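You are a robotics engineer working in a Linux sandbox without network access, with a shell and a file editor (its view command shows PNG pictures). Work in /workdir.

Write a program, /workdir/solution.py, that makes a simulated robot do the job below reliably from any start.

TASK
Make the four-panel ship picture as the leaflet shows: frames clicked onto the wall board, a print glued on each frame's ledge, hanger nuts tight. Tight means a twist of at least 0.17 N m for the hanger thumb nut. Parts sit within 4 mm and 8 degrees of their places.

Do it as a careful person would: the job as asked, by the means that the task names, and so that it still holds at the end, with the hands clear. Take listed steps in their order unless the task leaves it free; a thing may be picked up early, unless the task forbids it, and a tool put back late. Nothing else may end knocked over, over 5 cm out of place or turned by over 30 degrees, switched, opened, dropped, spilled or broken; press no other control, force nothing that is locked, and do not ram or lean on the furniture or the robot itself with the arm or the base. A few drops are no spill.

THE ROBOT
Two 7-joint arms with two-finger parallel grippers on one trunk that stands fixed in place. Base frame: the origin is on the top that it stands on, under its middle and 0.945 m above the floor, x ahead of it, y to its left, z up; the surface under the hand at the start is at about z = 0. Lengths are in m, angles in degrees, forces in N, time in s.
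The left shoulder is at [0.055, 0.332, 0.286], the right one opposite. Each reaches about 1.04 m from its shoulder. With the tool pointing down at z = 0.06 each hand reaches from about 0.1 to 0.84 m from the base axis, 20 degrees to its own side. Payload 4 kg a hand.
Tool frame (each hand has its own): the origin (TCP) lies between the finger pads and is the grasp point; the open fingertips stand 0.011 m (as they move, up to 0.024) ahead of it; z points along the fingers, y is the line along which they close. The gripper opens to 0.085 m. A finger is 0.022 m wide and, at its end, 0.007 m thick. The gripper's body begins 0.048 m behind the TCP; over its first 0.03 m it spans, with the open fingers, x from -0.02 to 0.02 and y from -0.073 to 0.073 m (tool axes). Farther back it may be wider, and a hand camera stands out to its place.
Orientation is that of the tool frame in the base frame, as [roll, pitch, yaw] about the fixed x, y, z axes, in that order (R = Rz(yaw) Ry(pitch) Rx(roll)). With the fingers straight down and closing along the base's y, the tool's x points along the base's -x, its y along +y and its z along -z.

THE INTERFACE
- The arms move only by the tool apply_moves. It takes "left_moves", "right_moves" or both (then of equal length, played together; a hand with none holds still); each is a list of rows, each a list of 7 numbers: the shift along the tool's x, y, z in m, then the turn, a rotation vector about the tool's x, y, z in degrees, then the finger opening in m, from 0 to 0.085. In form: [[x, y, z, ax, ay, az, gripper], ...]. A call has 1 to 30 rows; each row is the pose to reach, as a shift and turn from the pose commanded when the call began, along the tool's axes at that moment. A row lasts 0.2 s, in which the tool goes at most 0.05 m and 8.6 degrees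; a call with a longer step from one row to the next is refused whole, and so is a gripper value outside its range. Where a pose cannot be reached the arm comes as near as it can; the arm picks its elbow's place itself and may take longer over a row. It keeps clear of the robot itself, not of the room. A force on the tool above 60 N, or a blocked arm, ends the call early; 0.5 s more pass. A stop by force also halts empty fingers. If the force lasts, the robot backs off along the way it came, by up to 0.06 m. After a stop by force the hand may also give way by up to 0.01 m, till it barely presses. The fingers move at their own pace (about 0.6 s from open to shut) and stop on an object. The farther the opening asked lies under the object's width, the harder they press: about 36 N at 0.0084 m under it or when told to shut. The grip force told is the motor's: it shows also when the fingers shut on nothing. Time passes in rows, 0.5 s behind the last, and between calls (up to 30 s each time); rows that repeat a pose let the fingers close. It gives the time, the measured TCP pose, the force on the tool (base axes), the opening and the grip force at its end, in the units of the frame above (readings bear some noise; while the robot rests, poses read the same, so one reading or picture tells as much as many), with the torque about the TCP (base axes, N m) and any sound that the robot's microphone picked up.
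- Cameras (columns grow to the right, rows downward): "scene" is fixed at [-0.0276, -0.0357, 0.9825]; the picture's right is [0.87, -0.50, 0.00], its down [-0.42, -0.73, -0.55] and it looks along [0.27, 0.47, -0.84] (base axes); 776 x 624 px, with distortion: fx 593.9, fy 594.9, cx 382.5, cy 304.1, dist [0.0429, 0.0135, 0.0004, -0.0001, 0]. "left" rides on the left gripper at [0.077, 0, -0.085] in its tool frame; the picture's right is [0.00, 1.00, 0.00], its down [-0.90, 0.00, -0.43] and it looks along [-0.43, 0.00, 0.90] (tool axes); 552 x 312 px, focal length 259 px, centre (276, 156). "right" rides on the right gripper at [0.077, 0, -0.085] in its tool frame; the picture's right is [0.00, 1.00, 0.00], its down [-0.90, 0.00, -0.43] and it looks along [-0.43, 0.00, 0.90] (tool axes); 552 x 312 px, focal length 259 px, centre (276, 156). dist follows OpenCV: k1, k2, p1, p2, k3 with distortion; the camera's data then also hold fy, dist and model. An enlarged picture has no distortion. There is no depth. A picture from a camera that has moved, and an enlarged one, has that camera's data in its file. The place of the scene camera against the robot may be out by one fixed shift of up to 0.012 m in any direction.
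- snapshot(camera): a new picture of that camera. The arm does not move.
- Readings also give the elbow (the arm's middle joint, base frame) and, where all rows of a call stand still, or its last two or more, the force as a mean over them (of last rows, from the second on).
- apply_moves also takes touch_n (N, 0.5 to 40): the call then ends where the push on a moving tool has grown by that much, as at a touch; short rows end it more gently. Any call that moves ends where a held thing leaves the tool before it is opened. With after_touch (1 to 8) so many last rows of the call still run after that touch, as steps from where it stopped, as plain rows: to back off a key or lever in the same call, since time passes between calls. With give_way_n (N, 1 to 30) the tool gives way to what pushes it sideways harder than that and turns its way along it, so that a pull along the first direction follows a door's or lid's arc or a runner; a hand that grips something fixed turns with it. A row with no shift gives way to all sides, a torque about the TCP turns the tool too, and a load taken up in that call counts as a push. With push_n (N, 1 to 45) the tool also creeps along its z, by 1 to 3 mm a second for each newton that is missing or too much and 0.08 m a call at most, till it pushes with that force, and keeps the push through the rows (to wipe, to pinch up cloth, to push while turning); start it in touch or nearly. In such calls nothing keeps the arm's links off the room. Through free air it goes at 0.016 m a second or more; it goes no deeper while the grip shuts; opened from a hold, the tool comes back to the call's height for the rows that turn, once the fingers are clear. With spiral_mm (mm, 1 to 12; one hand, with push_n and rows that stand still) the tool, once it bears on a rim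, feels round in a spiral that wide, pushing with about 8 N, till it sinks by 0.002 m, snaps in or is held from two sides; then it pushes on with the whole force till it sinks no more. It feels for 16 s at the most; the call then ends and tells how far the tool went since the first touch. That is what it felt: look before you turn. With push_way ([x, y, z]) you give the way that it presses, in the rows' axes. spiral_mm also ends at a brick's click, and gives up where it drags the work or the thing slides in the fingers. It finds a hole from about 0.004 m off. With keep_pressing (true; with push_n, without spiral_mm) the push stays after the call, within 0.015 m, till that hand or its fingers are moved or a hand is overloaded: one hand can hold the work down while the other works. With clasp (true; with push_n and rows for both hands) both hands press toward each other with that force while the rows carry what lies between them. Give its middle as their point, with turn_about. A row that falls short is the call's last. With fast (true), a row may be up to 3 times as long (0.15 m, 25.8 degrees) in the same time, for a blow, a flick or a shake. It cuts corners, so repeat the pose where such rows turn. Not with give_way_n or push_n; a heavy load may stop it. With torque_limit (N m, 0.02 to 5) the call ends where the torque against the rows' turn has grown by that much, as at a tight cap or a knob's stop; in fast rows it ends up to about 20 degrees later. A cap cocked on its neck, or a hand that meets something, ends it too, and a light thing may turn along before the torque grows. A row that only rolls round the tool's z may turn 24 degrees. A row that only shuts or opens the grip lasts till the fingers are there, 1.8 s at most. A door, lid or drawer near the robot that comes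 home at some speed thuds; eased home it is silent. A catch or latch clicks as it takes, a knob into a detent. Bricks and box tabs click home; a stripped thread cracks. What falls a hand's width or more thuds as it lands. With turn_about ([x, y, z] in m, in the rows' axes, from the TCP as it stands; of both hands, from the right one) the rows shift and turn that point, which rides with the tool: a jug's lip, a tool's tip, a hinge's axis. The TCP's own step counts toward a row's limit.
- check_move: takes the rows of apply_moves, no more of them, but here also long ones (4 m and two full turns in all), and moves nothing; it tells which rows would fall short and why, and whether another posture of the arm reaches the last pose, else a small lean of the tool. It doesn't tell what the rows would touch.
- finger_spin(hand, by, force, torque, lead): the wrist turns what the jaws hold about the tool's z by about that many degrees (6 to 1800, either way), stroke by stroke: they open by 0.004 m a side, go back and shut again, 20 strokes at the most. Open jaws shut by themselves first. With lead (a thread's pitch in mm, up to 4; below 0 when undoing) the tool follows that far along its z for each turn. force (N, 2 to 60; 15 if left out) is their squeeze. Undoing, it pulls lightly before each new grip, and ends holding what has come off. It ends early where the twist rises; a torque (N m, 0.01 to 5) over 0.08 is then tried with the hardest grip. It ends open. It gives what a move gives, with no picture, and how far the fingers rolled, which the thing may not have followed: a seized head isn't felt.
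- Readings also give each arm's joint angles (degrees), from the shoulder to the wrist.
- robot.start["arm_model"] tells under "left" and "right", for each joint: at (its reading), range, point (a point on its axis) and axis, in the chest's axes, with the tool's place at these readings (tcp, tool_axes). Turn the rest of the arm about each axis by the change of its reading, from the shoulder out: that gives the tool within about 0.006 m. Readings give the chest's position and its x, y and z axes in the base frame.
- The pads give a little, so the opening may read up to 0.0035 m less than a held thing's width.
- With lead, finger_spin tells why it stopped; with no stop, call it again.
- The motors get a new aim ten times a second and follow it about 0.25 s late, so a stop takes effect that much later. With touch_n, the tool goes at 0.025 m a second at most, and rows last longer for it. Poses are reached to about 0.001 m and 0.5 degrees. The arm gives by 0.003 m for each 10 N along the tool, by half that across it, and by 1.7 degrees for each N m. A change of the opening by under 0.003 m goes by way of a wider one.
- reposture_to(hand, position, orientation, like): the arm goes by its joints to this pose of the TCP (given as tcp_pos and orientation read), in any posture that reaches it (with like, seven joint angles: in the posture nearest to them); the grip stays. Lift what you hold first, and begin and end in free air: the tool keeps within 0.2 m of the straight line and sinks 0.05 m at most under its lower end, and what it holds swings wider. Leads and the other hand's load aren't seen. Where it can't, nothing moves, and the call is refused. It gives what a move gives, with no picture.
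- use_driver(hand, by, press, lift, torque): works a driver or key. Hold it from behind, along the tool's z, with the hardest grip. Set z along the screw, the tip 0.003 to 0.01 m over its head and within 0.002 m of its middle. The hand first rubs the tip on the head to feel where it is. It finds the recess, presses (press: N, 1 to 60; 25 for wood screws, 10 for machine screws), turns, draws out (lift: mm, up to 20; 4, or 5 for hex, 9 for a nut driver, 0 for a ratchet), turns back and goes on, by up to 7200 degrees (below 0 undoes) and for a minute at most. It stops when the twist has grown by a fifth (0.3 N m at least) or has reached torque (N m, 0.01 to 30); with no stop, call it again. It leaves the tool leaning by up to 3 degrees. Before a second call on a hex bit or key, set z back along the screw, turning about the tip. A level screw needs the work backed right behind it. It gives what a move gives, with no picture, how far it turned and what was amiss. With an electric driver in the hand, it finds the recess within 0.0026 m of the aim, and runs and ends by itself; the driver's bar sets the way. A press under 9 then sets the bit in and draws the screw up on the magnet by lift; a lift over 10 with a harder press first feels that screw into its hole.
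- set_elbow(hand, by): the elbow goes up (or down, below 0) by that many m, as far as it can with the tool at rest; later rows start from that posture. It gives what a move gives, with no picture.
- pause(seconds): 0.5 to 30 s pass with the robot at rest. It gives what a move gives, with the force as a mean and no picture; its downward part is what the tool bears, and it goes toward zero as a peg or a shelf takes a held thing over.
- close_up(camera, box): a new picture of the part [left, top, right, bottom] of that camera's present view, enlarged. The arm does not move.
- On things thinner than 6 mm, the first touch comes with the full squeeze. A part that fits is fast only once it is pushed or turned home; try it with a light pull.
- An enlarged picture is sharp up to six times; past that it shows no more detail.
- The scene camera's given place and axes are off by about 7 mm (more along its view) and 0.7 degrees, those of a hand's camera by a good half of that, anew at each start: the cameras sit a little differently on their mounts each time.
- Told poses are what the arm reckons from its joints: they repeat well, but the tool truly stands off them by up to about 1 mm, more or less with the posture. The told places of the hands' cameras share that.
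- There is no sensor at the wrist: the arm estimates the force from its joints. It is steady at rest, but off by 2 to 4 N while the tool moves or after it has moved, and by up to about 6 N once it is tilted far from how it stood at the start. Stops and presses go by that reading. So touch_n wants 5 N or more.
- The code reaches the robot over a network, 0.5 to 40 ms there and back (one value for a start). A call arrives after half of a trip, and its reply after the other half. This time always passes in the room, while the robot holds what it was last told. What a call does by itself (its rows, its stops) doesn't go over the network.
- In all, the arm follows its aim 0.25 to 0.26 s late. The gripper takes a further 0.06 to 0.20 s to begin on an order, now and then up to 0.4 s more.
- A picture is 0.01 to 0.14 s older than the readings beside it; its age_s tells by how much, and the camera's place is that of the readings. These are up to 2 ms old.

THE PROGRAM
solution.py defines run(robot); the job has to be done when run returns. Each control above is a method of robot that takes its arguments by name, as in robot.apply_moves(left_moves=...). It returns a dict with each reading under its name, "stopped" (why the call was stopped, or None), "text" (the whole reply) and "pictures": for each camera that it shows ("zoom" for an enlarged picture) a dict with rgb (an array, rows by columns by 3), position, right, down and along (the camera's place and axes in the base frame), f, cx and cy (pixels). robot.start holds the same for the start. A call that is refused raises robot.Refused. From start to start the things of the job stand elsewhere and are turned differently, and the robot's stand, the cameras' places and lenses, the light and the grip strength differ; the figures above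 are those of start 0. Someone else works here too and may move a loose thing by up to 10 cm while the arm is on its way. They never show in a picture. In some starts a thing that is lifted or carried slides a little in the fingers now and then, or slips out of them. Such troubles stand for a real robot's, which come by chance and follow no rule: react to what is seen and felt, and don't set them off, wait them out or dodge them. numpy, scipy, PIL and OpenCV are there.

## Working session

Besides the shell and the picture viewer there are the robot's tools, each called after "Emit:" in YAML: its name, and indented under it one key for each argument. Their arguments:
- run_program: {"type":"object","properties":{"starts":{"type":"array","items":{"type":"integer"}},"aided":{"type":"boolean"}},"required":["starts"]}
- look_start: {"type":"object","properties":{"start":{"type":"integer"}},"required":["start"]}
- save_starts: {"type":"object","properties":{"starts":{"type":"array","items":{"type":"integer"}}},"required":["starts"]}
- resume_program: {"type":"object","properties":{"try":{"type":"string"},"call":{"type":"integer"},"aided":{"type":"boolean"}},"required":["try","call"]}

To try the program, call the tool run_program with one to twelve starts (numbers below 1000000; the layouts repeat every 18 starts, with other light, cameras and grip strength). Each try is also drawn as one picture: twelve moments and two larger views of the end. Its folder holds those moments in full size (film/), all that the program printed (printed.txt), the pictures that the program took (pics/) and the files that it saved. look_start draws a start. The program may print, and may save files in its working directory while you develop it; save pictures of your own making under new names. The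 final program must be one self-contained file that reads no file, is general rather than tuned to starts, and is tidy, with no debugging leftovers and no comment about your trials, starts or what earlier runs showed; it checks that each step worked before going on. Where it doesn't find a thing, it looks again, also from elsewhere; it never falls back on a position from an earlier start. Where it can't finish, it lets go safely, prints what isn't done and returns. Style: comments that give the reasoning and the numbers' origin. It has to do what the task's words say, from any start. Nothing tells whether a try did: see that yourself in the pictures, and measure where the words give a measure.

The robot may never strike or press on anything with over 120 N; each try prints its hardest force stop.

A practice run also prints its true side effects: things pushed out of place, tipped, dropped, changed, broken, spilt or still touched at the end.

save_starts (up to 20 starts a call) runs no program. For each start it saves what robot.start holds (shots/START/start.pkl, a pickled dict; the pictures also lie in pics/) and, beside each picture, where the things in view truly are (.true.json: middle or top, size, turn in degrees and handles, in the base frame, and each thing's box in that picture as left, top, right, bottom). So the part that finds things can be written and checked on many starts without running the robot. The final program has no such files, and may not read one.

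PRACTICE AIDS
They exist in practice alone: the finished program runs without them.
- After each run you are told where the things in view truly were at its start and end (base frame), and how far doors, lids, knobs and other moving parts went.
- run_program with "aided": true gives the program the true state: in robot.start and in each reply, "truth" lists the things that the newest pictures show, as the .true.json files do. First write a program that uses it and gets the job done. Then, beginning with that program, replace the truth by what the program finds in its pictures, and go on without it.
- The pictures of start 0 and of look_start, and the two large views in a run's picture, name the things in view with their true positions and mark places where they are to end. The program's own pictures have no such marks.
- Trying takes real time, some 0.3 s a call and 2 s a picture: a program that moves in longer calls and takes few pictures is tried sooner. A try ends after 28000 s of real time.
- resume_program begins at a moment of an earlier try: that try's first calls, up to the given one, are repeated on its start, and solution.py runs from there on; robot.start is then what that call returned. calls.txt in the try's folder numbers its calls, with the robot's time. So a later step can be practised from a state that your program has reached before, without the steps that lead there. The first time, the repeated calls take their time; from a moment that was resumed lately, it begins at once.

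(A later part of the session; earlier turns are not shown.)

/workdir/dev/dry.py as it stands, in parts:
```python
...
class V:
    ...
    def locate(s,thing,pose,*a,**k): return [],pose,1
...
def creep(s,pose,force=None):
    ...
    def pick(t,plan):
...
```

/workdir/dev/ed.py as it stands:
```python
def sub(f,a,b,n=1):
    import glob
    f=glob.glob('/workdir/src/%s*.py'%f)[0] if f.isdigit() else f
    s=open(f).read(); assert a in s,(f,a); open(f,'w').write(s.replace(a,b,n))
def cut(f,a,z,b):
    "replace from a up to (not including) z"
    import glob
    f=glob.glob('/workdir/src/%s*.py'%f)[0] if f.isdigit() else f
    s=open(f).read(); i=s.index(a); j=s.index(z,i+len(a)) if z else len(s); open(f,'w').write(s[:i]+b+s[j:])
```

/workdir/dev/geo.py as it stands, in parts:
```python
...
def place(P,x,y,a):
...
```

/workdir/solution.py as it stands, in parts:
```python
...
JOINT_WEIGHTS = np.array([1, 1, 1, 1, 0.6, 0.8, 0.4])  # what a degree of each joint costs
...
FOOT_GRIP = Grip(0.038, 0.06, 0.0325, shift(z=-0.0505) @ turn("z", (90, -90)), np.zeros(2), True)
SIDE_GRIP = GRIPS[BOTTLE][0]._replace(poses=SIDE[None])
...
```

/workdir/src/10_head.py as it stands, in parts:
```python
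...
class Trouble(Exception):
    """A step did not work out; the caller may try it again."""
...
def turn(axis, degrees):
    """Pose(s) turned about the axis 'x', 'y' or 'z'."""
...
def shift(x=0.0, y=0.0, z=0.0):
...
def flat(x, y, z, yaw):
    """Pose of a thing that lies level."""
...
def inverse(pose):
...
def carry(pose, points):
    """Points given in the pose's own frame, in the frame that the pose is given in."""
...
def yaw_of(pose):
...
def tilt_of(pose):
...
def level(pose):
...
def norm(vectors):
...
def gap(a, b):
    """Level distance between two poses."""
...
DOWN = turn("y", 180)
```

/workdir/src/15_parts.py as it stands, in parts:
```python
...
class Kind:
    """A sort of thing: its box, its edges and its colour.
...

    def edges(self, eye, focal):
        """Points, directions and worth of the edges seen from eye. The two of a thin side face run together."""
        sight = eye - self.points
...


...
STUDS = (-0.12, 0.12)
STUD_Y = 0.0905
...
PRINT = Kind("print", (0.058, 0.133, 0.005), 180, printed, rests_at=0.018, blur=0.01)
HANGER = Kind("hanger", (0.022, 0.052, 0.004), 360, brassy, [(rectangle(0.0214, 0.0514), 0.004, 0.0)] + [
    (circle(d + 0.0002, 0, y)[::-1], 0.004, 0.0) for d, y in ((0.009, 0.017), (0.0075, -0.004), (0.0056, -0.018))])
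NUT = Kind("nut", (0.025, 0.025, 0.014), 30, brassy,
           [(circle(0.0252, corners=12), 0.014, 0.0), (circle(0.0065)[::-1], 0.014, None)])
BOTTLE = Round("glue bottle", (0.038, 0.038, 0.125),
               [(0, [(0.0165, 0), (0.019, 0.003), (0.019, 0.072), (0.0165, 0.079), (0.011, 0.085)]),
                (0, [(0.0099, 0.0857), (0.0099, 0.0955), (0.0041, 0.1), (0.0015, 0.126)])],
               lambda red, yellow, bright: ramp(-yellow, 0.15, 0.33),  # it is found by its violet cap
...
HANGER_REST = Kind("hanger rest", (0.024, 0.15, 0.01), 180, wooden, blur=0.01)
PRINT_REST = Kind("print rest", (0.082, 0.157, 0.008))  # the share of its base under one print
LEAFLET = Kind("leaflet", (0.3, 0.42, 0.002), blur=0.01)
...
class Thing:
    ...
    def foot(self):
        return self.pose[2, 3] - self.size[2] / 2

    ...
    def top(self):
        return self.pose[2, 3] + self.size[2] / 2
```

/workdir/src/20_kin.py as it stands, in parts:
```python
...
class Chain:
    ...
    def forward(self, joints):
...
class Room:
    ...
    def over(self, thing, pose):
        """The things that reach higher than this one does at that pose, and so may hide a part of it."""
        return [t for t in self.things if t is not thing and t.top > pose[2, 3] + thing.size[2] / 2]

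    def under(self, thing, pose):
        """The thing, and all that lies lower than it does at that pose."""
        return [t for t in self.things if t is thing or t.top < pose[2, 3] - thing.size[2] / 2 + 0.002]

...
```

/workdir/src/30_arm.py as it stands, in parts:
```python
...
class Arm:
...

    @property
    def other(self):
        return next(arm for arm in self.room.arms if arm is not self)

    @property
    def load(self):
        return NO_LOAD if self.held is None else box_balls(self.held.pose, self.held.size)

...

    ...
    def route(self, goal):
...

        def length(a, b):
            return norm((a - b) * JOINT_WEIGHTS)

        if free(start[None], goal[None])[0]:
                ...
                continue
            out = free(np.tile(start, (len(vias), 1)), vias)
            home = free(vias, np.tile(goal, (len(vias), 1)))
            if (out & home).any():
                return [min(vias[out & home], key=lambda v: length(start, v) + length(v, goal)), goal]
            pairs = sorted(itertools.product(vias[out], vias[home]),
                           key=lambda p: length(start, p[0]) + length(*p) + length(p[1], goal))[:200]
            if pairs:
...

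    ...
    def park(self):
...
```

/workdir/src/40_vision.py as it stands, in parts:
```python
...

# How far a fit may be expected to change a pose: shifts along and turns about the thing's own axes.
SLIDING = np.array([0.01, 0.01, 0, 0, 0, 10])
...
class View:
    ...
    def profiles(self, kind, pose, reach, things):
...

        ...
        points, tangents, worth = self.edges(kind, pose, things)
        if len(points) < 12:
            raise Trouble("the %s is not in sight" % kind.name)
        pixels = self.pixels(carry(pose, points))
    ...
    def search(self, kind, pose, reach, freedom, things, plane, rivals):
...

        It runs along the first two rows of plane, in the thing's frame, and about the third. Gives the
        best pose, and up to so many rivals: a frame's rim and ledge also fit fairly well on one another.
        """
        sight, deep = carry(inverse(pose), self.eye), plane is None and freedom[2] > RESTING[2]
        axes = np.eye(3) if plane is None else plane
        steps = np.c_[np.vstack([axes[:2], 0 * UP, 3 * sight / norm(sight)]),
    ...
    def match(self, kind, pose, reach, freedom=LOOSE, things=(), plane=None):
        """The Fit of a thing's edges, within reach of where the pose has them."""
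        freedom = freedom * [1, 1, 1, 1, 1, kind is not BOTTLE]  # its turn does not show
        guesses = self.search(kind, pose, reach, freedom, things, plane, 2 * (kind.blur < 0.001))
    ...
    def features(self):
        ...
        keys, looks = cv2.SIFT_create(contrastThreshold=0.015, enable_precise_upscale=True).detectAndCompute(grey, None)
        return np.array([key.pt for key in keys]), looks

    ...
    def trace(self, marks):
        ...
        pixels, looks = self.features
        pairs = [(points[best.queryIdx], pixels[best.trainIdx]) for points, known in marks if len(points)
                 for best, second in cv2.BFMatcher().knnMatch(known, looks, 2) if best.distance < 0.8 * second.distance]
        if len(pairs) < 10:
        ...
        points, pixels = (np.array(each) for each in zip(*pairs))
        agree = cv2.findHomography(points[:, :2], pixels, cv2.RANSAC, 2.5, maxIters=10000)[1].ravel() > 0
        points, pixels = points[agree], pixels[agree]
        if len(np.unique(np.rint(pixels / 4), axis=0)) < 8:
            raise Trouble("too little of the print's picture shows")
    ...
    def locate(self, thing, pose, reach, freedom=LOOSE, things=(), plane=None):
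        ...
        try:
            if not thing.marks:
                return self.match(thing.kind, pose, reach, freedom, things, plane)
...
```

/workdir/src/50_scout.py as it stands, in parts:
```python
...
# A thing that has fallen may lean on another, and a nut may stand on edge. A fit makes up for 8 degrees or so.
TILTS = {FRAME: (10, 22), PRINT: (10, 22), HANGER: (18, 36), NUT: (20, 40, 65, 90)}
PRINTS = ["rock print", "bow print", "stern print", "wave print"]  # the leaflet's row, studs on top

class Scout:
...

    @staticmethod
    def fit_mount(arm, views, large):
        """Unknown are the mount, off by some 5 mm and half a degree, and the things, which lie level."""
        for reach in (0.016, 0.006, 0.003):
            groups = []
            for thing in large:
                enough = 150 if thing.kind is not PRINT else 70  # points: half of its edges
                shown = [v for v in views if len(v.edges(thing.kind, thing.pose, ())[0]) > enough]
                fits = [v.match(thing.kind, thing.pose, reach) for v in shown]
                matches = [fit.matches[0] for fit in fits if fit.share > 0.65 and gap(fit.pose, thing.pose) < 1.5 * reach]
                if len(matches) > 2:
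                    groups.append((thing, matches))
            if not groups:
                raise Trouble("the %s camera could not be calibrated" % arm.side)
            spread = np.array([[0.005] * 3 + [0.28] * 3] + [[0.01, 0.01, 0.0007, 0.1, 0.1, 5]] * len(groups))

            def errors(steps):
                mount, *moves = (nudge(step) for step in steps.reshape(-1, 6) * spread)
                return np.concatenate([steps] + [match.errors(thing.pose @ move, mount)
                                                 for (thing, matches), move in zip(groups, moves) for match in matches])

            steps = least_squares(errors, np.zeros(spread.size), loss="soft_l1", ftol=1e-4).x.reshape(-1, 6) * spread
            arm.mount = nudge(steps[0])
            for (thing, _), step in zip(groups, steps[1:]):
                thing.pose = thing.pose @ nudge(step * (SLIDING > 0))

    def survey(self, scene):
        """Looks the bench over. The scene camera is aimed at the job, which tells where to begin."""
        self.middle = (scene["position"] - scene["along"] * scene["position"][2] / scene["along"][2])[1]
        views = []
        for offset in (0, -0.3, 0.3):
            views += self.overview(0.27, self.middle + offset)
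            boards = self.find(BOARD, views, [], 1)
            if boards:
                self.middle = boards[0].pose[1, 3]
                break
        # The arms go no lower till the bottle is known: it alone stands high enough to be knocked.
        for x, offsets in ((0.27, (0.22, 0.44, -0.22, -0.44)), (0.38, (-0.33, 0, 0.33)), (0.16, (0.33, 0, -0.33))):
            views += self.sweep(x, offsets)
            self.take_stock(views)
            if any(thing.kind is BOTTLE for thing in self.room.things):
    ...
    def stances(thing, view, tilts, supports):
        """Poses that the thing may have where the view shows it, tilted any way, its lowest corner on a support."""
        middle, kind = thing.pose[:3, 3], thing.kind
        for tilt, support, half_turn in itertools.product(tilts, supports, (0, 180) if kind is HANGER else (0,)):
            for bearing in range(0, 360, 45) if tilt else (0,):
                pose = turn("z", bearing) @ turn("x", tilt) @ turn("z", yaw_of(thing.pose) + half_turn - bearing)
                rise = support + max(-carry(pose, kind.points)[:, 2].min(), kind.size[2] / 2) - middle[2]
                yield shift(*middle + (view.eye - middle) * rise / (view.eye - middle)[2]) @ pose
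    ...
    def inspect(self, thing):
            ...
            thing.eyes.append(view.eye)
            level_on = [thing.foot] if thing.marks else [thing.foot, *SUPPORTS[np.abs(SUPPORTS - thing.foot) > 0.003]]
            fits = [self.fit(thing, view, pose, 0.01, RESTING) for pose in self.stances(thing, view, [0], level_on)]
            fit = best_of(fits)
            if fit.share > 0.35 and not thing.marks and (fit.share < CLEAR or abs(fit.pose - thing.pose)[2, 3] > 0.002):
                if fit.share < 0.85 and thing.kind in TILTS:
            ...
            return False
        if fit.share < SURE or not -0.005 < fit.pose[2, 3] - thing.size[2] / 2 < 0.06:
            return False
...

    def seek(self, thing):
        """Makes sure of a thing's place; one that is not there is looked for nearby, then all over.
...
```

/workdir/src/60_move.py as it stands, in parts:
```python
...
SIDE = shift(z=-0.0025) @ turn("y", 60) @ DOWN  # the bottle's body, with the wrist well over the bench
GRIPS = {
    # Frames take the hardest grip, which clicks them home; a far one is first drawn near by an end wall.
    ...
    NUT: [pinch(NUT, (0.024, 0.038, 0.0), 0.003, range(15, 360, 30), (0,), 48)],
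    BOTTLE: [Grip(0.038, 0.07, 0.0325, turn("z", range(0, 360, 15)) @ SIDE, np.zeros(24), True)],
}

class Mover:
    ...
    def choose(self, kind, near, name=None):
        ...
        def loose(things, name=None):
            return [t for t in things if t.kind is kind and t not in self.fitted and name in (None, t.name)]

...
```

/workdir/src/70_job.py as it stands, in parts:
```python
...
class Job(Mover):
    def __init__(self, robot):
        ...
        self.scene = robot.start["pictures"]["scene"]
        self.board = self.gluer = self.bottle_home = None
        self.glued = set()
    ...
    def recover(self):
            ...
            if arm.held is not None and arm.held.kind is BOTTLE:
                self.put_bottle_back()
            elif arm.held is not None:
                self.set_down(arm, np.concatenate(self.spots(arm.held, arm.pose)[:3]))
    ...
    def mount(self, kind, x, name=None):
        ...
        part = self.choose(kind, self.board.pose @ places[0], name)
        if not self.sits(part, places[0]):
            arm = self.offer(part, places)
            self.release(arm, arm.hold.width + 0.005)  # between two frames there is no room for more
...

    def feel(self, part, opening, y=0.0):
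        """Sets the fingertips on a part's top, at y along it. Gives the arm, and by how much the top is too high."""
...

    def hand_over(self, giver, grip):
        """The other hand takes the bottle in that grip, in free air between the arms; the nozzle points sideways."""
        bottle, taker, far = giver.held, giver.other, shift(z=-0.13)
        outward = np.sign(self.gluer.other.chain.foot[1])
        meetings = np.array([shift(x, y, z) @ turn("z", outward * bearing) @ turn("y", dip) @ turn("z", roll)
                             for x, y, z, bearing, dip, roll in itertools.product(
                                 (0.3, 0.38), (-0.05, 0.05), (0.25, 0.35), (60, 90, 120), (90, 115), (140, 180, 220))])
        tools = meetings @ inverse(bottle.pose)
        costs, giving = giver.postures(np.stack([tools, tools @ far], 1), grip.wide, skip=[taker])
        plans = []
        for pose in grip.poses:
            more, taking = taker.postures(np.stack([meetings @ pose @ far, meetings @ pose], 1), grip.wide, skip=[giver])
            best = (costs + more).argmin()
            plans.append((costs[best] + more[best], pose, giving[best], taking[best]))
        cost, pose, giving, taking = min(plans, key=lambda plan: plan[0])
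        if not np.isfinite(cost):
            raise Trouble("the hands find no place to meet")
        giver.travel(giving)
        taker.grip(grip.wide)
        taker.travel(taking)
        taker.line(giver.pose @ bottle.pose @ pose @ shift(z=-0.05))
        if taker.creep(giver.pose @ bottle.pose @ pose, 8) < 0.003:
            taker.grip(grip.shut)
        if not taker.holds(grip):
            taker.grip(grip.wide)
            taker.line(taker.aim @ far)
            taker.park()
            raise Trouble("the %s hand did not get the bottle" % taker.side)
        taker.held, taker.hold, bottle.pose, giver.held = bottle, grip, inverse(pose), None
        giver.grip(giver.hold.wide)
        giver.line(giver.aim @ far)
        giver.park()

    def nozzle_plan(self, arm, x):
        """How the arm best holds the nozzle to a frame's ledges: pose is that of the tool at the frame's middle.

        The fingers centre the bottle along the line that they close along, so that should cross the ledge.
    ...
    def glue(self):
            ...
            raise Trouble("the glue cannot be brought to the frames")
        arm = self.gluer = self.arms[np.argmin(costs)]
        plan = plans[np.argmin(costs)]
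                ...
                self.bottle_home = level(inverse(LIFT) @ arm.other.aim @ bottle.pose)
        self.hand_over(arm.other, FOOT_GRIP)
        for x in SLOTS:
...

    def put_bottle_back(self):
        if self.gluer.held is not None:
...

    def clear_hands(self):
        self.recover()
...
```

View /workdir/v/m.png

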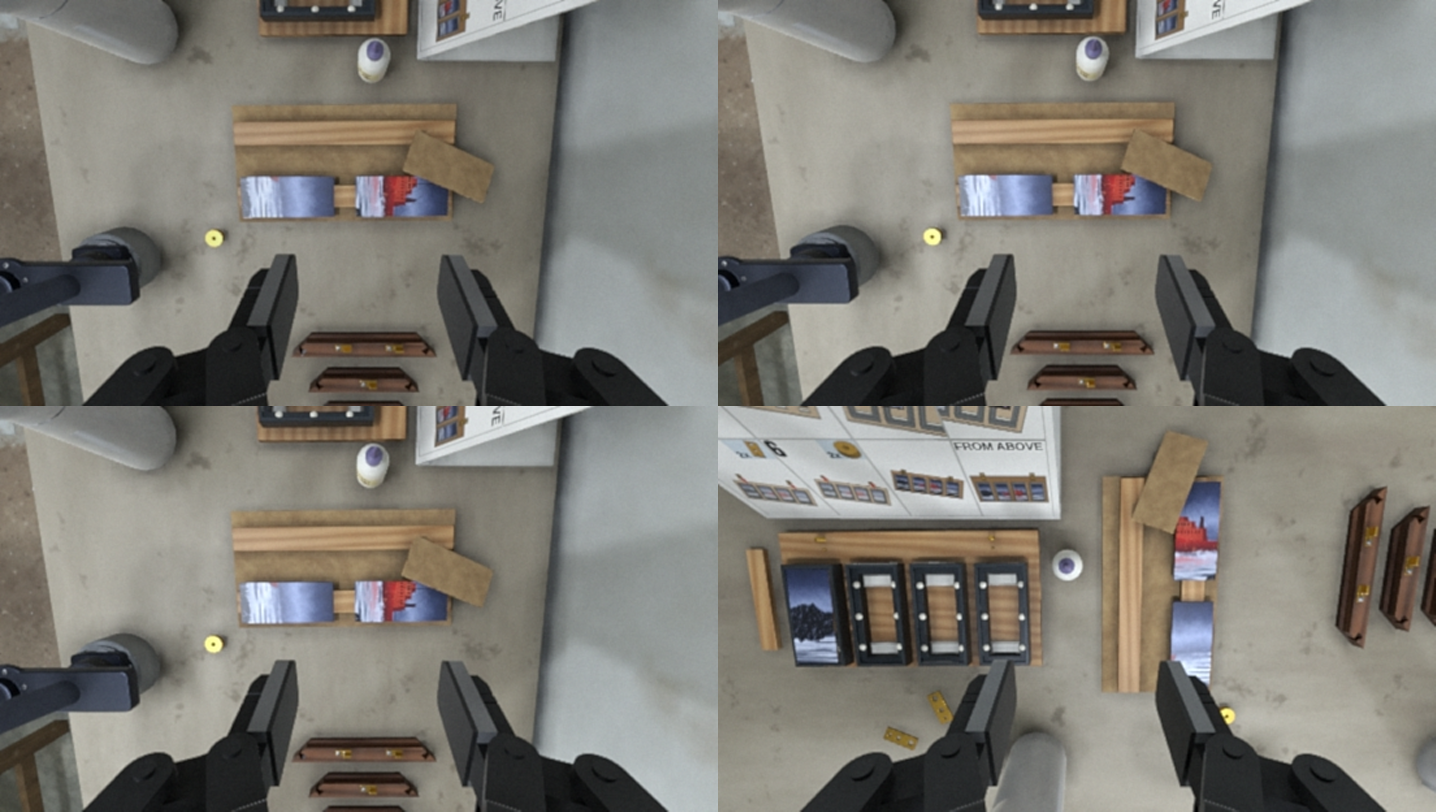

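```bash
cd /workdir; cat > /tmp/e3.py <<'EOF'
exec(open('/workdir/dev/ed.py').read())
# parts
sub('15','''HANGER = Kind(''','''PRINT_BACK = Kind("print", PRINT.size, 180, wooden, rests_at=0.01, blur=0.01)  # one that has fallen on its face
HANGER = Kind(''')
sub('15','''PRINT_REST = Kind("print rest", (0.082, 0.157, 0.008))''','''PRINT_REST = Kind("print rest", (0.082, 0.157, 0.008), 180, wooden)''')
sub('15','''    def edges(self, eye, focal):
        """Points, directions''','''    def rise(self, pose):
        """How high its middle is over what it lies on; the measure that stands most nearly upright counts."""
        return self.size[np.abs(pose[2, :3]).argmax()] / 2

    def edges(self, eye, focal):
        """Points, directions''')
sub('15','return self.pose[2, 3] - self.size[2] / 2','return self.pose[2, 3] - self.kind.rise(self.pose)')
sub('15','return self.pose[2, 3] + self.size[2] / 2','return self.pose[2, 3] + self.kind.rise(self.pose)')
sub('15','''    @property
    def foot(self):''','''    @property
    def traceable(self):
        return self.kind is PRINT and bool(self.marks)

    @property
    def foot(self):''')
sub('20','t.top > pose[2, 3] + thing.size[2] / 2]','t.top > pose[2, 3] + thing.kind.rise(pose)]')
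sub('20','t.top < pose[2, 3] - thing.size[2] / 2 + 0.002]','t.top < pose[2, 3] - thing.kind.rise(pose) + 0.002]')
# arm: low carrying
sub('30','''        def length(a, b):
            return norm((a - b) * JOINT_WEIGHTS)
''','''        def length(*vias):
            """In degrees. A load is kept low, where a fall does no harm: 0.1 m of height count as 60."""
            way = norm(np.diff([start, *vias, goal], axis=0) * JOINT_WEIGHTS).sum()
            return way if self.held is None else way + 600 * max(heights[via.tobytes()] for via in vias)
''')
sub('30','''            out = free(np.tile''','''            heights = {via.tobytes(): z for via, z in zip(vias, self.chain.forward(vias)[1][:, 2, 3])}
            out = free(np.tile''')
sub('30','key=lambda v: length(start, v) + length(v, goal)), goal]','key=length), goal]')
sub('30','''            pairs = sorted(itertools.product(vias[out], vias[home]),
                           key=lambda p: length(start, p[0]) + length(*p) + length(p[1], goal))[:200]''','''            pairs = sorted(itertools.product(vias[out], vias[home]), key=lambda pair: length(*pair))[:200]''')
# vision
sub('40','''        It runs along the first two rows of plane, in the thing's frame, and about the third. Gives the
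        best pose, and up to so many rivals: a frame's rim and ledge also fit fairly well on one another.
        """
        sight, deep = carry(inverse(pose), self.eye), plane is None and freedom[2] > RESTING[2]
        axes = np.eye(3) if plane is None else plane''','''        It runs along the first two rows of plane, in the thing's frame, and about the third; or else in the
        level and in depth. Gives the best pose, and up to so many rivals: a frame's rim and ledge also fit
        fairly well on one another.
        """
        sight, deep = carry(inverse(pose), self.eye), plane is None and freedom[:3].min() > RESTING[2]
        axes = level_axes(pose) if plane is None else plane''')
sub('40','''        freedom = freedom * [1, 1, 1, 1, 1, kind is not BOTTLE]  # its turn does not show''',
'''        freedom = (freedom.reshape(2, 3) @ level_axes(pose)).ravel()
        freedom[5] *= kind is not BOTTLE  # its turn does not show''')
sub('40','''# How far a fit may be expected to change a pose: shifts along and turns about the thing's own axes.''',
'''def level_axes(pose):
    """A thing's own axes as rows, the most upright one last."""
    return np.roll(np.eye(3), np.abs(pose[2, :3]).argmax() + 1, 1)


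# How far a fit may be expected to change a pose: shifts along and turns about those axes.''')
sub('40','''        return np.array([key.pt for key in keys]), looks''','''        return np.reshape([key.pt for key in keys], (-1, 2)), looks if keys else np.zeros((0, 128), np.float32)''')
sub('40','''for points, known in marks if len(points)
''','''for points, known in marks if len(pixels) > 1
''')
sub('40','''if len(points)
                 for best''','''XX''') if False else None
sub('40','''            if not thing.marks:''','''            if not thing.traceable:''')
# scout
sub('50','NUT: (20, 40, 65, 90)}','NUT: (20, 40, 65, 90),\n         PRINT_BACK: (10, 22), BOTTLE: (15, 30)}')
sub('50','''        middle, kind = thing.pose[:3, 3], thing.kind
''','''        middle, kind = thing.pose[:3, 3], thing.kind
        lies = shift(*-middle) @ (thing.pose if kind is BOTTLE else level(thing.pose))
''')
sub('50','''turn("z", yaw_of(thing.pose) + half_turn - bearing)
                rise = support + max(-carry(pose, kind.points)[:, 2].min(), kind.size[2] / 2) - middle[2]''','''turn("z", half_turn - bearing) @ lies
                rise = support - carry(pose, kind.points)[:, 2].min() - middle[2]''')
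sub('50','level_on = [thing.foot] if thing.marks else','level_on = [thing.foot] if thing.traceable else')
sub('50','if fit.share > 0.35 and not thing.marks and','if fit.share > 0.35 and not thing.traceable and')
sub('50','fit.pose[2, 3] - thing.size[2] / 2 < 0.06','fit.pose[2, 3] - thing.kind.rise(fit.pose) < 0.06')
cut('50','    def seek(self, thing):',None,'''    @staticmethod
    def bottle_at(view, pose):
        """Fit of the bottle whose cap shows where it would at that pose: it may stand, or lie any way round."""
        sight = carry(pose, [0, 0, CAP]) - view.eye
        cap = view.eye + sight * (0.035 - view.eye[2]) / sight[2]  # between lying on the bench and on the frames
        lying = shift(*cap) @ turn("z", range(0, 360, 10)) @ turn("y", 90) @ shift(z=-CAP)
        return best_of(view.locate(Thing(BOTTLE, each), each, 0.01) for each in [pose, *lying])

    def hints(self, view, thing, others):
        """(kind, pose) wherever the view may show the thing.

        It may have come to lie on other things, so only those that look like it are left out.
        """
        kind = PRINT if thing.kind is PRINT_BACK else thing.kind
        colour = printed if kind is BOTTLE else kind.colour
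        poses = [pose for _, pose in view.candidates(kind, [t for t in others if t.kind.colour is colour] + self.sheet)]
        if kind is BOTTLE:
            poses = [fit.pose for fit in (self.bottle_at(view, pose) for pose in poses[:3]) if fit.share > 0.4]
        hints = [(kind, pose) for pose in poses[:3]]
        # A print's back is as brown as the board and the rests; it is told where a good part of it juts out.
        for _, pose in view.candidates(PRINT_BACK, self.sheet) if kind is PRINT else ():
            outline = carry(pose, PRINT.points)
            out = np.min([to_box(outline, t.pose, t.size * [1, 1, 10]) for t in others if t.kind.colour is wooden], 0)
            if gap(pose, thing.pose) < 0.25 and (out > 0.015).mean() > 0.25:
                hints.append((PRINT_BACK, pose))
        return hints

    def seek(self, thing):
        """Makes sure of a thing's place; one that is not there is looked for nearby, then all over.

        Tells whether it was found. If not, it keeps its last pose and counts as lost.
        """
        self.lost = [t for t in self.lost if t is not thing]
        others = [t for t in self.room.things if t is not thing]
        self.room.things, last, tried = others + [thing], (thing.kind, thing.pose), []
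        if self.inspect(thing):
            return True
        places = [(*thing.pose[:2, 3], bearings) for bearings in (None, (0, 180))]
        places += sorted(((x, self.middle + y, (90, 270)) for x in (0.36, 0.17) for y in np.linspace(-0.55, 0.55, 6)),
                         key=lambda place: gap(shift(*place[:2]), thing.pose))
        for x, y, bearings in places:
            for view in self.overview(x, y, None, bearings):
                for kind, pose in self.hints(view, thing, others):
                    if sum(gap(pose, each) < 0.015 for each in tried) < 2:
                        tried.append(pose)
                        thing.kind, thing.pose = kind, pose
                        if self.inspect(thing):
                            return True
                        thing.kind, thing.pose = last
        self.room.things = others
        self.lost.append(thing)
        return False
''')
sub('50','''PRINTS = [''','''CAP = 0.031  # from the bottle's middle to that of its cap
PRINTS = [''')
# mover
sub('60','''    BOTTLE: [Grip(0.038, 0.07, 0.0325, turn("z", range(0, 360, 15)) @ SIDE, np.zeros(24), True)],
''','''    # Where the bottle lies, the fingers cannot reach as far round it.
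    BOTTLE: [Grip(0.038, 0.07, 0.0325, SPINS @ SIDE, np.zeros(24), True),
             Grip(0.038, 0.06, 0.0325, SPINS @ SIDE @ shift(z=-0.01), np.full(24, 15), True)],
    # Off its middle, which leaves room for the other hand.
    PRINT_BACK: [pinch(PRINT, (0.058, 0.07, 0.054), 0.0004, ACROSS, (0.03, -0.03), 36)],
''')
sub('60','''GRIPS = {''','''SPINS = turn("z", range(0, 360, 15))
GRIPS = {''')
sub('60','if t.kind is kind and t not in self.fitted','if t.kind.name == kind.name and t not in self.fitted')
# job
sub('70','''        self.board = self.gluer = self.bottle_home = None''','''        self.board = self.bottle_home = None''')
sub('70','''                self.put_bottle_back()
            elif''','''                self.stand_bottle(arm)
            elif''')
sub('70','''        if not self.sits(part, places[0]):
            arm = self.offer''','''        if part.kind is PRINT_BACK:
            self.turn_over(part)
            raise Trouble("the %s lay on its face" % name)
        if not self.sits(part, places[0]):
            arm = self.offer''')
sub('70','''    def feel(self''','''    def turn_over(self, part):
        """The second hand takes a print from underneath, at its other end, and lays it down face up."""
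        near = part.pose
        giver = self.pick(part, self.plan(part, near, [near]))
        grip = pinch(PRINT, (0.058, 0.075, 0.054), -0.007, ACROSS, (-inverse(part.pose)[1, 3],), 0)
        self.hand_over(giver, grip._replace(poses=DOWN @ grip.poses))
        part.kind, part.pose = PRINT, part.pose @ DOWN
        self.set_down(giver.other, np.concatenate(self.spots(part, near)[:3]))
        part.doubtful = True

    def feel(self''')
cut('70','    def hand_over(self','    def nozzle_plan','''    def hand_over(self, giver, grip):
        """The other hand takes the load in that grip, in free air between the arms; the load's z points sideways."""
        thing, taker, far = giver.held, giver.other, shift(z=-0.13)
        outward = np.sign((taker if grip is SIDE_GRIP else giver).chain.foot[1])
        meetings = np.array([shift(x, y, z) @ turn("z", outward * bearing) @ turn("y", dip) @ turn("z", roll)
                             for x, y, z, bearing, dip, roll in itertools.product(
                                 (0.3, 0.38), (-0.05, 0.05), (0.25, 0.35), (60, 90, 120), (90, 115),
                                 (140, 180, 220) if thing.kind is BOTTLE else range(0, 360, 90))])
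        tools = meetings @ inverse(thing.pose)
        costs, giving = giver.postures(np.stack([tools, tools @ far], 1), grip.wide, skip=[taker])
        plans = []
        for pose in grip.poses:
            tools = meetings @ pose
            more, taking = taker.postures(np.stack([tools @ far, tools], 1), grip.wide, skip=[giver])
            best = (costs + more).argmin()
            plans.append((costs[best] + more[best], pose, giving[best], taking[best]))
        cost, pose, giving, taking = min(plans, key=lambda plan: plan[0])
        if not np.isfinite(cost):
            raise Trouble("the hands find no place to meet")
        giver.travel(giving)
        taker.grip(grip.wide)
        taker.travel(taking)
        taker.line(giver.pose @ thing.pose @ pose @ shift(z=-0.05))
        if taker.creep(giver.pose @ thing.pose @ pose, 8) < 0.003:
            taker.grip(grip.shut)
        if not taker.holds(grip):
            taker.grip(grip.wide)
            taker.line(taker.aim @ far)
            taker.park()
            raise Trouble("the %s hand did not get the %s" % (taker.side, thing.name))
        taker.held, taker.hold, thing.pose, giver.held = thing, grip, inverse(pose), None
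        giver.grip(giver.hold.wide)
        giver.line(giver.aim @ far)
        giver.park()

''')
cut('70','        arm = self.gluer = self.arms','        self.hand_over(arm.other, FOOT_GRIP)','''        arm, plan = self.arms[np.argmin(costs)], plans[np.argmin(costs)]
        spin = turn("z", yaw_of(plan.pose @ inverse(SIDE)))  # it is round: its turn counts from the grip
        bottle.pose = bottle.pose @ spin
        try:
            self.pick(bottle, plan._replace(pose=inverse(spin) @ plan.pose))
        finally:
            if self.bottle_home is None and arm.other.held is bottle:
                self.bottle_home = flat(*(arm.other.aim @ bottle.pose)[:2, 3], BOTTLE.size[2] / 2,
                                        yaw_of(arm.other.aim @ bottle.pose))
''')
cut('70','    def put_bottle_back','    def clear_hands','''    def bottle_places(self):
        """Where it stood, in all its turns; up to 3 cm from there if that leaves more room to turn the nuts."""
        home, others = self.bottle_home, [t for t in self.room.things if t.kind is not BOTTLE]
        studs = [self.board.pose @ shift(x, STUD_Y) for x in STUDS]

        def merit(place):
            foot = place[:3, 3] * [1, 1, 0]
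            free = min(self.room.distance(place[:3, 3], self.room.things), *(to_box(foot, t.pose, t.size) for t in others))
            return min(0.11, *(gap(place, stud) for stud in studs)) - 0.2 * gap(place, home) + 3 * min(free - 0.03, 0)

        steps = [r * turn("z", bearing)[:2, 0] for r in (0, 0.015, 0.028) for bearing in range(0, 360, 30)]
        return max((shift(*step) @ home for step in steps), key=merit) @ SPINS

    def stand_bottle(self, arm):
        if arm.hold is FOOT_GRIP:
            self.hand_over(arm, SIDE_GRIP)
            arm = arm.other
        bottle, places = arm.held, self.bottle_places()
        as_it_was = np.isfinite(self.landings(arm, bottle, arm.hold, inverse(bottle.pose), places[:1])[0][0])
        self.set_down(arm, places[:1] if as_it_was else places)
        bottle.doubtful = True

    def put_bottle_back(self):
        for arm in self.arms:
            if arm.held is not None:
                self.stand_bottle(arm)
        bottle = self.choose(BOTTLE, self.bottle_home)
        if tilt_of(bottle.pose) > 15 or gap(bottle.pose, self.bottle_home) > 0.04:
            self.stand_bottle(self.pick(bottle, self.plan(bottle, bottle.pose, self.bottle_places())))
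            raise Trouble("the bottle did not stand in its place")

''')
EOF
python3 /tmp/e3.py; grep -n "marks if len" src/40*.py; cat dev/dry.py
```

```text
247:        pairs = [(points[best.queryIdx], pixels[best.trainIdx]) for points, known in marks if len(pixels) > 1
# kinematic dry run of the job, no vision:  dry.py layouts [seed]
exec(open('/workdir/dev/data.py').read())
import inspect,traceback,multiprocessing as mp
class Rob:
    class Refused(Exception): pass
    def __init__(s,n):
        s.start=Fake(n).start; s.ch={h:Chain(s.start,h) for h in('left','right')}
        s.q={h:np.array(s.start[h+'_joint angles'],float) for h in s.ch}; s.w={h:.085 for h in s.ch}; s.t=0; s.p={}; s.turned=0; s.tw=0; s.out=[]
    def pose(s,h): return s.p.get(h,s.ch[h].forward(s.q[h])[1][0])
    def reply(s,stopped=None):
        r=dict(text='heard: snap',stopped=stopped)
        for h in s.ch:
            p=s.pose(h); r.update({h+'_tcp_pos':p[:3,3],h+'_orientation':Rotation.from_matrix(p[:3,:3]).as_euler('xyz',degrees=True),h+'_joint angles':s.q[h],h+'_gripper_width':s.w[h],h+'_grip_force':0,h+'_ft_torque':[0,0,s.tw]})
        return r
    def reposture_to(s,hand,position,orientation,like): s.t+=1.5+np.abs(s.q[hand]-like).max()/25; s.q[hand]=np.array(like); s.p.pop(hand,0); return s.reply()
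    def apply_moves(s,**k):
        h='left' if 'left_moves' in k else 'right'; rows=k[h+'_moves']; p0=s.pose(h); assert len(rows)<=30; prev=np.eye(4)
        for r in rows:
            m=pose_of(r[:3],Rotation.from_rotvec(r[3:6],degrees=True).as_matrix()); d=inverse(prev)@m; prev=m
            assert norm(d[:3,3])<.05 and norm(rotvec_of(d))<8.6,('long row',d)
            q=s.ch[h].solve(p0@m,s.q[h][2],np.sign(s.q[h][5]))
            if not s.ch[h].slack(q)>-.5: s.out.append('  UNREACH %s %s %s'%(h,np.round(q),[f.function for f in inspect.stack()[2:6]]))
            if np.isfinite(q).all(): s.q[h]=q
        s.p[h]=p0@m; s.w[h]=rows[-1][6]; s.t+=.5+.2*len(rows); s.tw=s.tw+1 if s.w[h]==0 else 0; s.w[h]+=.001*(s.tw>8)
        if 'torque_limit' in k:
            s.turned+=norm(rows[-1][3:6])
            if s.turned>2160: s.turned=0; return s.reply('torque')
        return s.reply()
class V:
    def __init__(s,arm): s.tool=arm.pose
    def match(s,kind,pose,*a,**k): return None,pose,1
    def locate(s,thing,pose,*a,**k): return [],pose,1
    def marks(s,p): return 1
    def dabs(s,p): return 6
    def motif(s,pose): return V.name,pose
Arm.picture=lambda s,*a: V(s)
Arm.holds=lambda s,g: True
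adjust=lambda m,p,f: p
def _insp(s,t):
    s.look(t.pose[:3,3],max(.2,1.9*t.kind.radius)); t.doubtful=False; return True
Scout.inspect=_insp
_creep=Arm.creep
def creep(s,pose,force=None):
    f=inspect.stack()[1].function
    if f=='offer' and force or f=='feel': pose=shift(z=.006)@pose
    if f=='set_down': pose=shift(z=.02)@pose
    if f=='dab': _creep(s,pose@shift(z=-.012)); return .01
    return _creep(s,pose,6)
Arm.creep=creep
EXTRA=json.load(open('/workdir/dev/extra.json'))
def layout(n):
    T=lay.truth(n)
    for u in EXTRA.get(str(n),[]):
        if not any(u['name']==t['name'] and norm(np.subtract(u['centre'],t['centre']))<.02 for t in T): T.append(u)
    return T
def one(a):
    n,seed=a; rob=Rob(n); rob.start={**rob.start,**rob.reply()}; job=Job(rob); out=rob.out; rng=np.random.default_rng(seed*100+n)
    def survey(s):
        for t in layout(n):
            if t['name'] in KIND:
                k=KIND[t['name']]; p=tpose(t)
                if k is BOARD: p[2,3]=.007
                if k is HANGER_REST: p=p@turn('z',90)
                s.room.things.append(Thing(k,p,t['name'] if k is PRINT else None))
                if k is PRINT: s.room.things.append(Thing(PRINT_REST,p@shift(z=-.0165)))
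            if 'ship' in t['name']: s.room.leaflet=flat(t['centre'][0]-.0965,t['centre'][1],0,t['yaw']+90)
        s.board=next(t for t in s.room.things if t.kind is BOARD); b=s.board.pose; s.scout.middle=b[1,3]
        if s.room.leaflet is None: s.room.leaflet=flat(max(carry(b,np.c_[rectangle(.37,.2),np.zeros(4)])[:,0])+.02,b[1,3],0,0)
        s.scout.extent=[t.pose for t in s.room.things]
        for k,c in((BOTTLE,1),(NUT,2),(HANGER,2),(FRAME,4)):
            while sum(t.kind is k for t in s.room.things)<c:
                t=Thing(k,None); sp=s.spots(t,shift(.4,b[1,3]+(.3 if k in(FRAME,HANGER) else -.5)))[0]; t.pose=sp[0]; s.room.things.append(t); out.append('  (made up %s at %s)'%(k.name,t.pose[:2,3]))
        if seed:
            for t in s.room.things:
                if t.kind in(BOTTLE,NUT,HANGER,FRAME) and rng.random()<.5:
                    for _ in range(30):
                        d=rng.uniform(-.1,.1,2); p=shift(*d)@t.pose@turn('z',rng.uniform(-30,30)); p[2,3]=t.size[2]/2; pts=carry(p,t.kind.points); pts[:,2]=.005
                        if norm(d)<.1 and all(to_box(pts,o.pose,o.size).min()>.012 for o in s.room.things if o is not t) and s.room.distance(pts,[t]).min()>.02 and min(norm((pts-a.chain.foot)[:,:2]).min() for a in s.arms)>.06: t.pose=p; break
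    _tp=job.turning_plan
    def tp(n):
        r=_tp(n); out.append('  turn %s cost %.0f tilt %.0f stroke %d'%(r[0].arm.side,r[0].cost,180-tilt_of(r[0].pose),r[1])); return r
    job.turning_plan=tp
    job.survey=lambda: survey(job)
    _pick=job.pick
    def pick(t,plan):
        V.name=t.name
        if plan.arm and (plan.cost>25 or not plan.grip.final): out.append('  pick %s at %s by %s cost %.0f tilt %.0f %s'%(t.name,np.round(t.pose[:2,3],2),plan.arm.side,plan.cost,180-tilt_of(plan.pose),'' if plan.grip.final else 'nonfinal'))
        return _pick(t,plan)
    job.pick=pick; _sd=job.set_down
    def sd(a,T):
        if a.held.kind is not BOTTLE: out.append('  set down %s %s'%(a.held.name,T[0][:2,3]))
        _sd(a,T)
    job.set_down=sd
    global print; print=lambda *a: out.append('  '+' '.join(map(str,a))); t0=time.process_time(); times=[]
    try:
        for st in job.steps():
            t=rob.t
            if not job.attempt(*st): out.append('  FAILED '+st[0]); break
            if 'tighten' in st[0] or 'glue' in st[0]: times.append(round(rob.t-t))
        job.clear_hands()
    except Exception: out.append(traceback.format_exc())
    return '%d/%d: sim %.0f cpu %.0f %s gluer %s\n'%(n,seed,rob.t,time.process_time()-t0,times,job.gluer and job.gluer.side)+''.join(o+'\n' for o in dict.fromkeys(out))
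if __name__=='__main__':
    cv2.setNumThreads(1)
    with mp.Pool(2) as P:
        for r in P.imap(one,[(n,s) for n in eval(sys.argv[1]) for s in eval(sys.argv[2] if len(sys.argv)>2 else '[0]')]): sys.stdout.write(r)
```

```bash
cd /workdir; cat > /tmp/e4.py <<'EOF'
exec(open('/workdir/dev/ed.py').read())
sub('40','''        pairs = [(points[best.queryIdx], pixels[best.trainIdx]) for points, known in marks if len(pixels) > 1
''','''        pairs = [(points[best.queryIdx], pixels[best.trainIdx])
                 for points, known in marks if len(points) and len(pixels) > 1
''')
sub('40','''        agree = cv2.findHomography(points[:, :2], pixels, cv2.RANSAC, 2.5, maxIters=10000)[1].ravel() > 0
        points, pixels = points[agree], pixels[agree]
''','''        mapping, agree = cv2.findHomography(points[:, :2], pixels, cv2.RANSAC, 2.5, maxIters=10000)
        agree = [] if mapping is None else agree.ravel() > 0
        points, pixels = points[agree], pixels[agree]
''')
f='/workdir/dev/dry.py'
sub(f,"def locate(s,thing,pose,*a,**k): return [],pose,1","def locate(s,thing,pose,*a,**k): return Fit([],pose,1,1)")
sub(f,"def creep(s,pose,force=None):","def creep(s,pose,force=None,step=0):")
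sub(f,"pose@shift(z=-.012)); return .01","pose@shift(z=-.009)); return .01")
sub(f,"job.gluer and job.gluer.side","''")
sub(f,"            t=rob.t\n","""            t=rob.t; S=os.environ.get('SCEN',''); T=job.room.things
            def free(th):
                sp=job.spots(Thing(PRINT,th.pose),shift(*rng.uniform([.1,-.4],[.5,.4])+[0,job.scout.middle])); return sp[0][rng.integers(len(sp[0]))]
            if 'flip' in S and st[0]=='lay the bow print':
                th=next(t for t in T if t.name=='bow print'); th.pose=free(th); th.kind=PRINT_BACK
            if 'lie' in S and st[0]=='put the glue back':
                a=next(a for a in job.arms if a.held); th=a.held; a.held=None; T.append(th); a.grip(.06)
                p=job.board.pose@on_board(rng.uniform(-.1,.1),-.02,.055)@turn('z',rng.uniform(0,360)) if rng.random()<.5 else shift(z=.0165)@free(th)@turn('z',90)
                th.pose=p@turn('y',90); out.append('  lies at %s'%np.round(th.pose[:3,3],3))
            if 'edge' in S and st[0]=='put on nut 1':
                th=next(t for t in T if t.kind is NUT); th.pose=shift(z=.0055)@th.pose@turn('z',rng.uniform(0,360))@turn('x',90)@turn('z',15)
""")
sub(f,"import inspect,","import os,inspect,")
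EOF
python3 /tmp/e4.py; time SCEN=flip,lie,edge OMP_NUM_THREADS=1 python3 dev/dry.py "range(18)" 2>&1 | cut -c1-150 | grep -v "^  turn .* stroke 150" | head -150
```

```text
/workdir/src/70_job.py:357: UserWarning: Gimbal lock detected. Setting third angle to zero since it is not possible to uniquely determine all angles.
  giver.travel(giving)
/workdir/src/30_arm.py:131: UserWarning: Gimbal lock detected. Setting third angle to zero since it is not possible to uniquely determine all angles.
  reply = self.read(self.robot.reposture_to(
/workdir/src/30_arm.py:157: UserWarning: Gimbal lock detected. Setting third angle to zero since it is not possible to uniquely determine all angles.
  reply = self.read(self.robot.apply_moves(**{self.side + "_moves": rows}, **options))
/workdir/src/30_arm.py:153: UserWarning: Gimbal lock detected. Setting third angle to zero since it is not possible to uniquely determine all angles.
  self.hop(joints)
/workdir/src/70_job.py:359: UserWarning: Gimbal lock detected. Setting third angle to zero since it is not possible to uniquely determine all angles.
  taker.travel(taking)
/workdir/src/70_job.py:357: UserWarning: Gimbal lock detected. Setting third angle to zero since it is not possible to uniquely determine all angles.
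  giver.travel(giving)
/workdir/src/30_arm.py:131: UserWarning: Gimbal lock detected. Setting third angle to zero since it is not possible to uniquely determine all angles.
  reply = self.read(self.robot.reposture_to(
/workdir/src/30_arm.py:157: UserWarning: Gimbal lock detected. Setting third angle to zero since it is not possible to uniquely determine all angles.
  reply = self.read(self.robot.apply_moves(**{self.side + "_moves": rows}, **options))
/workdir/src/70_job.py:359: UserWarning: Gimbal lock detected. Setting third angle to zero since it is not possible to uniquely determine all angles.
  taker.travel(taking)
0/0: sim 298 cpu 5 [137] gluer 
  lies at [0.32  0.24  0.019]
  put the glue back: the glue bottle is out of reach
  FAILED put the glue back
1/0: sim 453 cpu 12 [145, 45] gluer 
  pick glue bottle at [0.38 0.22] by right cost 27 tilt 60 
  lies at [0.14  0.579 0.019]
  pick glue bottle at [0.14 0.58] by left cost 27 tilt 60 
  put the glue back: the bottle did not stand in its place
  set down bow print [0.48  0.739]
  lay the bow print: the bow print cannot be brought to its place in this grip
  set down bow print [0.14  0.579]
  FAILED lay the bow print
Traceback (most recent call last):
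  File "/workdir/dev/dry.py", line 110, in one
    job.clear_hands()
    ~~~~~~~~~~~~~~~^^
  File "/workdir/src/70_job.py", line 458, in clear_hands
    self.recover()
    ~~~~~~~~~~~~^^
  File "/workdir/src/70_job.py", line 90, in recover
    self.set_down(arm, np.concatenate(self.spots(arm.held, arm.pose)[:3]))
    ~~~~~~~~~~~~~^^^^^^^^^^^^^^^^^^^^^^^^^^^^^^^^^^^^^^^^^^^^^^^^^^^^^^^^^
  File "/workdir/dev/dry.py", line 92, in sd
    _sd(a,T)
    ~~~^^^^^
  File "/workdir/src/60_move.py", line 174, in set_down
    target = targets[self.carry_to(arm, targets)]
                     ~~~~~~~~~~~~~^^^^^^^^^^^^^^
  File "/workdir/src/60_move.py", line 163, in carry_to
    raise Trouble("the %s cannot be brought to its place in this grip" % arm.held.name)
Trouble: the bow print cannot be brought to its place in this grip

2/0: sim 301 cpu 4 [143] gluer 
  (made up glue bottle at [0.34  0.084])
  lies at [0.3   0.544 0.055]
  put the glue back: the glue bottle is out of reach
  FAILED put the glue back
3/0: sim 317 cpu 4 [158] gluer 
  (made up glue bottle at [0.38 0.02])
  pick frame at [0.49 1.01] by left cost 29 tilt 24 
  pick glue bottle at [0.38 0.02] by right cost 27 tilt 60 
  lies at [0.298 0.553 0.055]
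  put the glue back: the glue bottle is out of reach
  FAILED put the glue back
4/0: sim 430 cpu 10 [147, 44] gluer 
  lies at [0.3   0.88  0.019]
  pick glue bottle at [0.3  0.88] by left cost 32 tilt 60 
  put the glue back: the bottle did not stand in its place
  set down bow print [0.3  0.74]
  lay the bow print: the bow print cannot be brought to its place in this grip
  set down bow print [0.06 0.6 ]
  FAILED lay the bow print
Traceback (most recent call last):
  File "/workdir/dev/dry.py", line 110, in one
    job.clear_hands()
    ~~~~~~~~~~~~~~~^^
  File "/workdir/src/70_job.py", line 458, in clear_hands
    self.recover()
    ~~~~~~~~~~~~^^
  File "/workdir/src/70_job.py", line 90, in recover
    self.set_down(arm, np.concatenate(self.spots(arm.held, arm.pose)[:3]))
    ~~~~~~~~~~~~~^^^^^^^^^^^^^^^^^^^^^^^^^^^^^^^^^^^^^^^^^^^^^^^^^^^^^^^^^
  File "/workdir/dev/dry.py", line 92, in sd
    _sd(a,T)
    ~~~^^^^^
  File "/workdir/src/60_move.py", line 174, in set_down
    target = targets[self.carry_to(arm, targets)]
                     ~~~~~~~~~~~~~^^^^^^^^^^^^^^
  File "/workdir/src/60_move.py", line 163, in carry_to
    raise Trouble("the %s cannot be brought to its place in this grip" % arm.held.name)
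Trouble: the bow print cannot be brought to its place in this grip

5/0: sim 441 cpu 12 [146, 49] gluer 
  (made up glue bottle at [0.42 0.02])
  lies at [0.34  0.74  0.019]
  put the glue back: the bottle did not stand in its place
  set down bow print [0.22 0.74]
  lay the bow print: the bow print cannot be brought to its place in this grip
  set down bow print [0.34 0.74]
  FAILED lay the bow print
Traceback (most recent call last):
  File "/workdir/dev/dry.py", line 110, in one
    job.clear_hands()
    ~~~~~~~~~~~~~~~^^
  File "/workdir/src/70_job.py", line 458, in clear_hands
    self.recover()
    ~~~~~~~~~~~~^^
  File "/workdir/src/70_job.py", line 90, in recover
    self.set_down(arm, np.concatenate(self.spots(arm.held, arm.pose)[:3]))
    ~~~~~~~~~~~~~^^^^^^^^^^^^^^^^^^^^^^^^^^^^^^^^^^^^^^^^^^^^^^^^^^^^^^^^^
  File "/workdir/dev/dry.py", line 92, in sd
    _sd(a,T)
    ~~~^^^^^
  File "/workdir/src/60_move.py", line 174, in set_down
    target = targets[self.carry_to(arm, targets)]
                     ~~~~~~~~~~~~~^^^^^^^^^^^^^^
  File "/workdir/src/60_move.py", line 163, in carry_to
    raise Trouble("the %s cannot be brought to its place in this grip" % arm.held.name)
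Trouble: the bow print cannot be brought to its place in this grip

6/0: sim 469 cpu 11 [154, 46] gluer 
  pick glue bottle at [0.34 0.29] by right cost 25 tilt 60 
  lies at [0.12  0.745 0.019]
  pick glue bottle at [0.12 0.75] by left cost 46 tilt 60 
  put the glue back: the bottle did not stand in its place
  pick bow print at [0.42 0.75] by left cost 38 tilt 24 
  set down bow print [0.42  0.745]
  lay the bow print: the bow print cannot be brought to its place in this grip
  FAILED lay the bow print
Traceback (most recent call last):
  File "/workdir/dev/dry.py", line 110, in one
    job.clear_hands()
    ~~~~~~~~~~~~~~~^^
  File "/workdir/src/70_job.py", line 458, in clear_hands
    self.recover()
    ~~~~~~~~~~~~^^
  File "/workdir/src/70_job.py", line 90, in recover
    self.set_down(arm, np.concatenate(self.spots(arm.held, arm.pose)[:3]))
    ~~~~~~~~~~~~~^^^^^^^^^^^^^^^^^^^^^^^^^^^^^^^^^^^^^^^^^^^^^^^^^^^^^^^^^
  File "/workdir/dev/dry.py", line 92, in sd
    _sd(a,T)
    ~~~^^^^^
  File "/workdir/src/60_move.py", line 174, in set_down
    target = targets[self.carry_to(arm, targets)]
                     ~~~~~~~~~~~~~^^^^^^^^^^^^^^
  File "/workdir/src/60_move.py", line 163, in carry_to
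    raise Trouble("the %s cannot be brought to its place in this grip" % arm.held.name)
Trouble: the bow print cannot be brought to its place in this grip

7/0: sim 480 cpu 12 [138, 45] gluer 
  (made up nut at [0.38  0.726])
real	1m53.977s
user	3m17.947s
sys	0m4.165s
```

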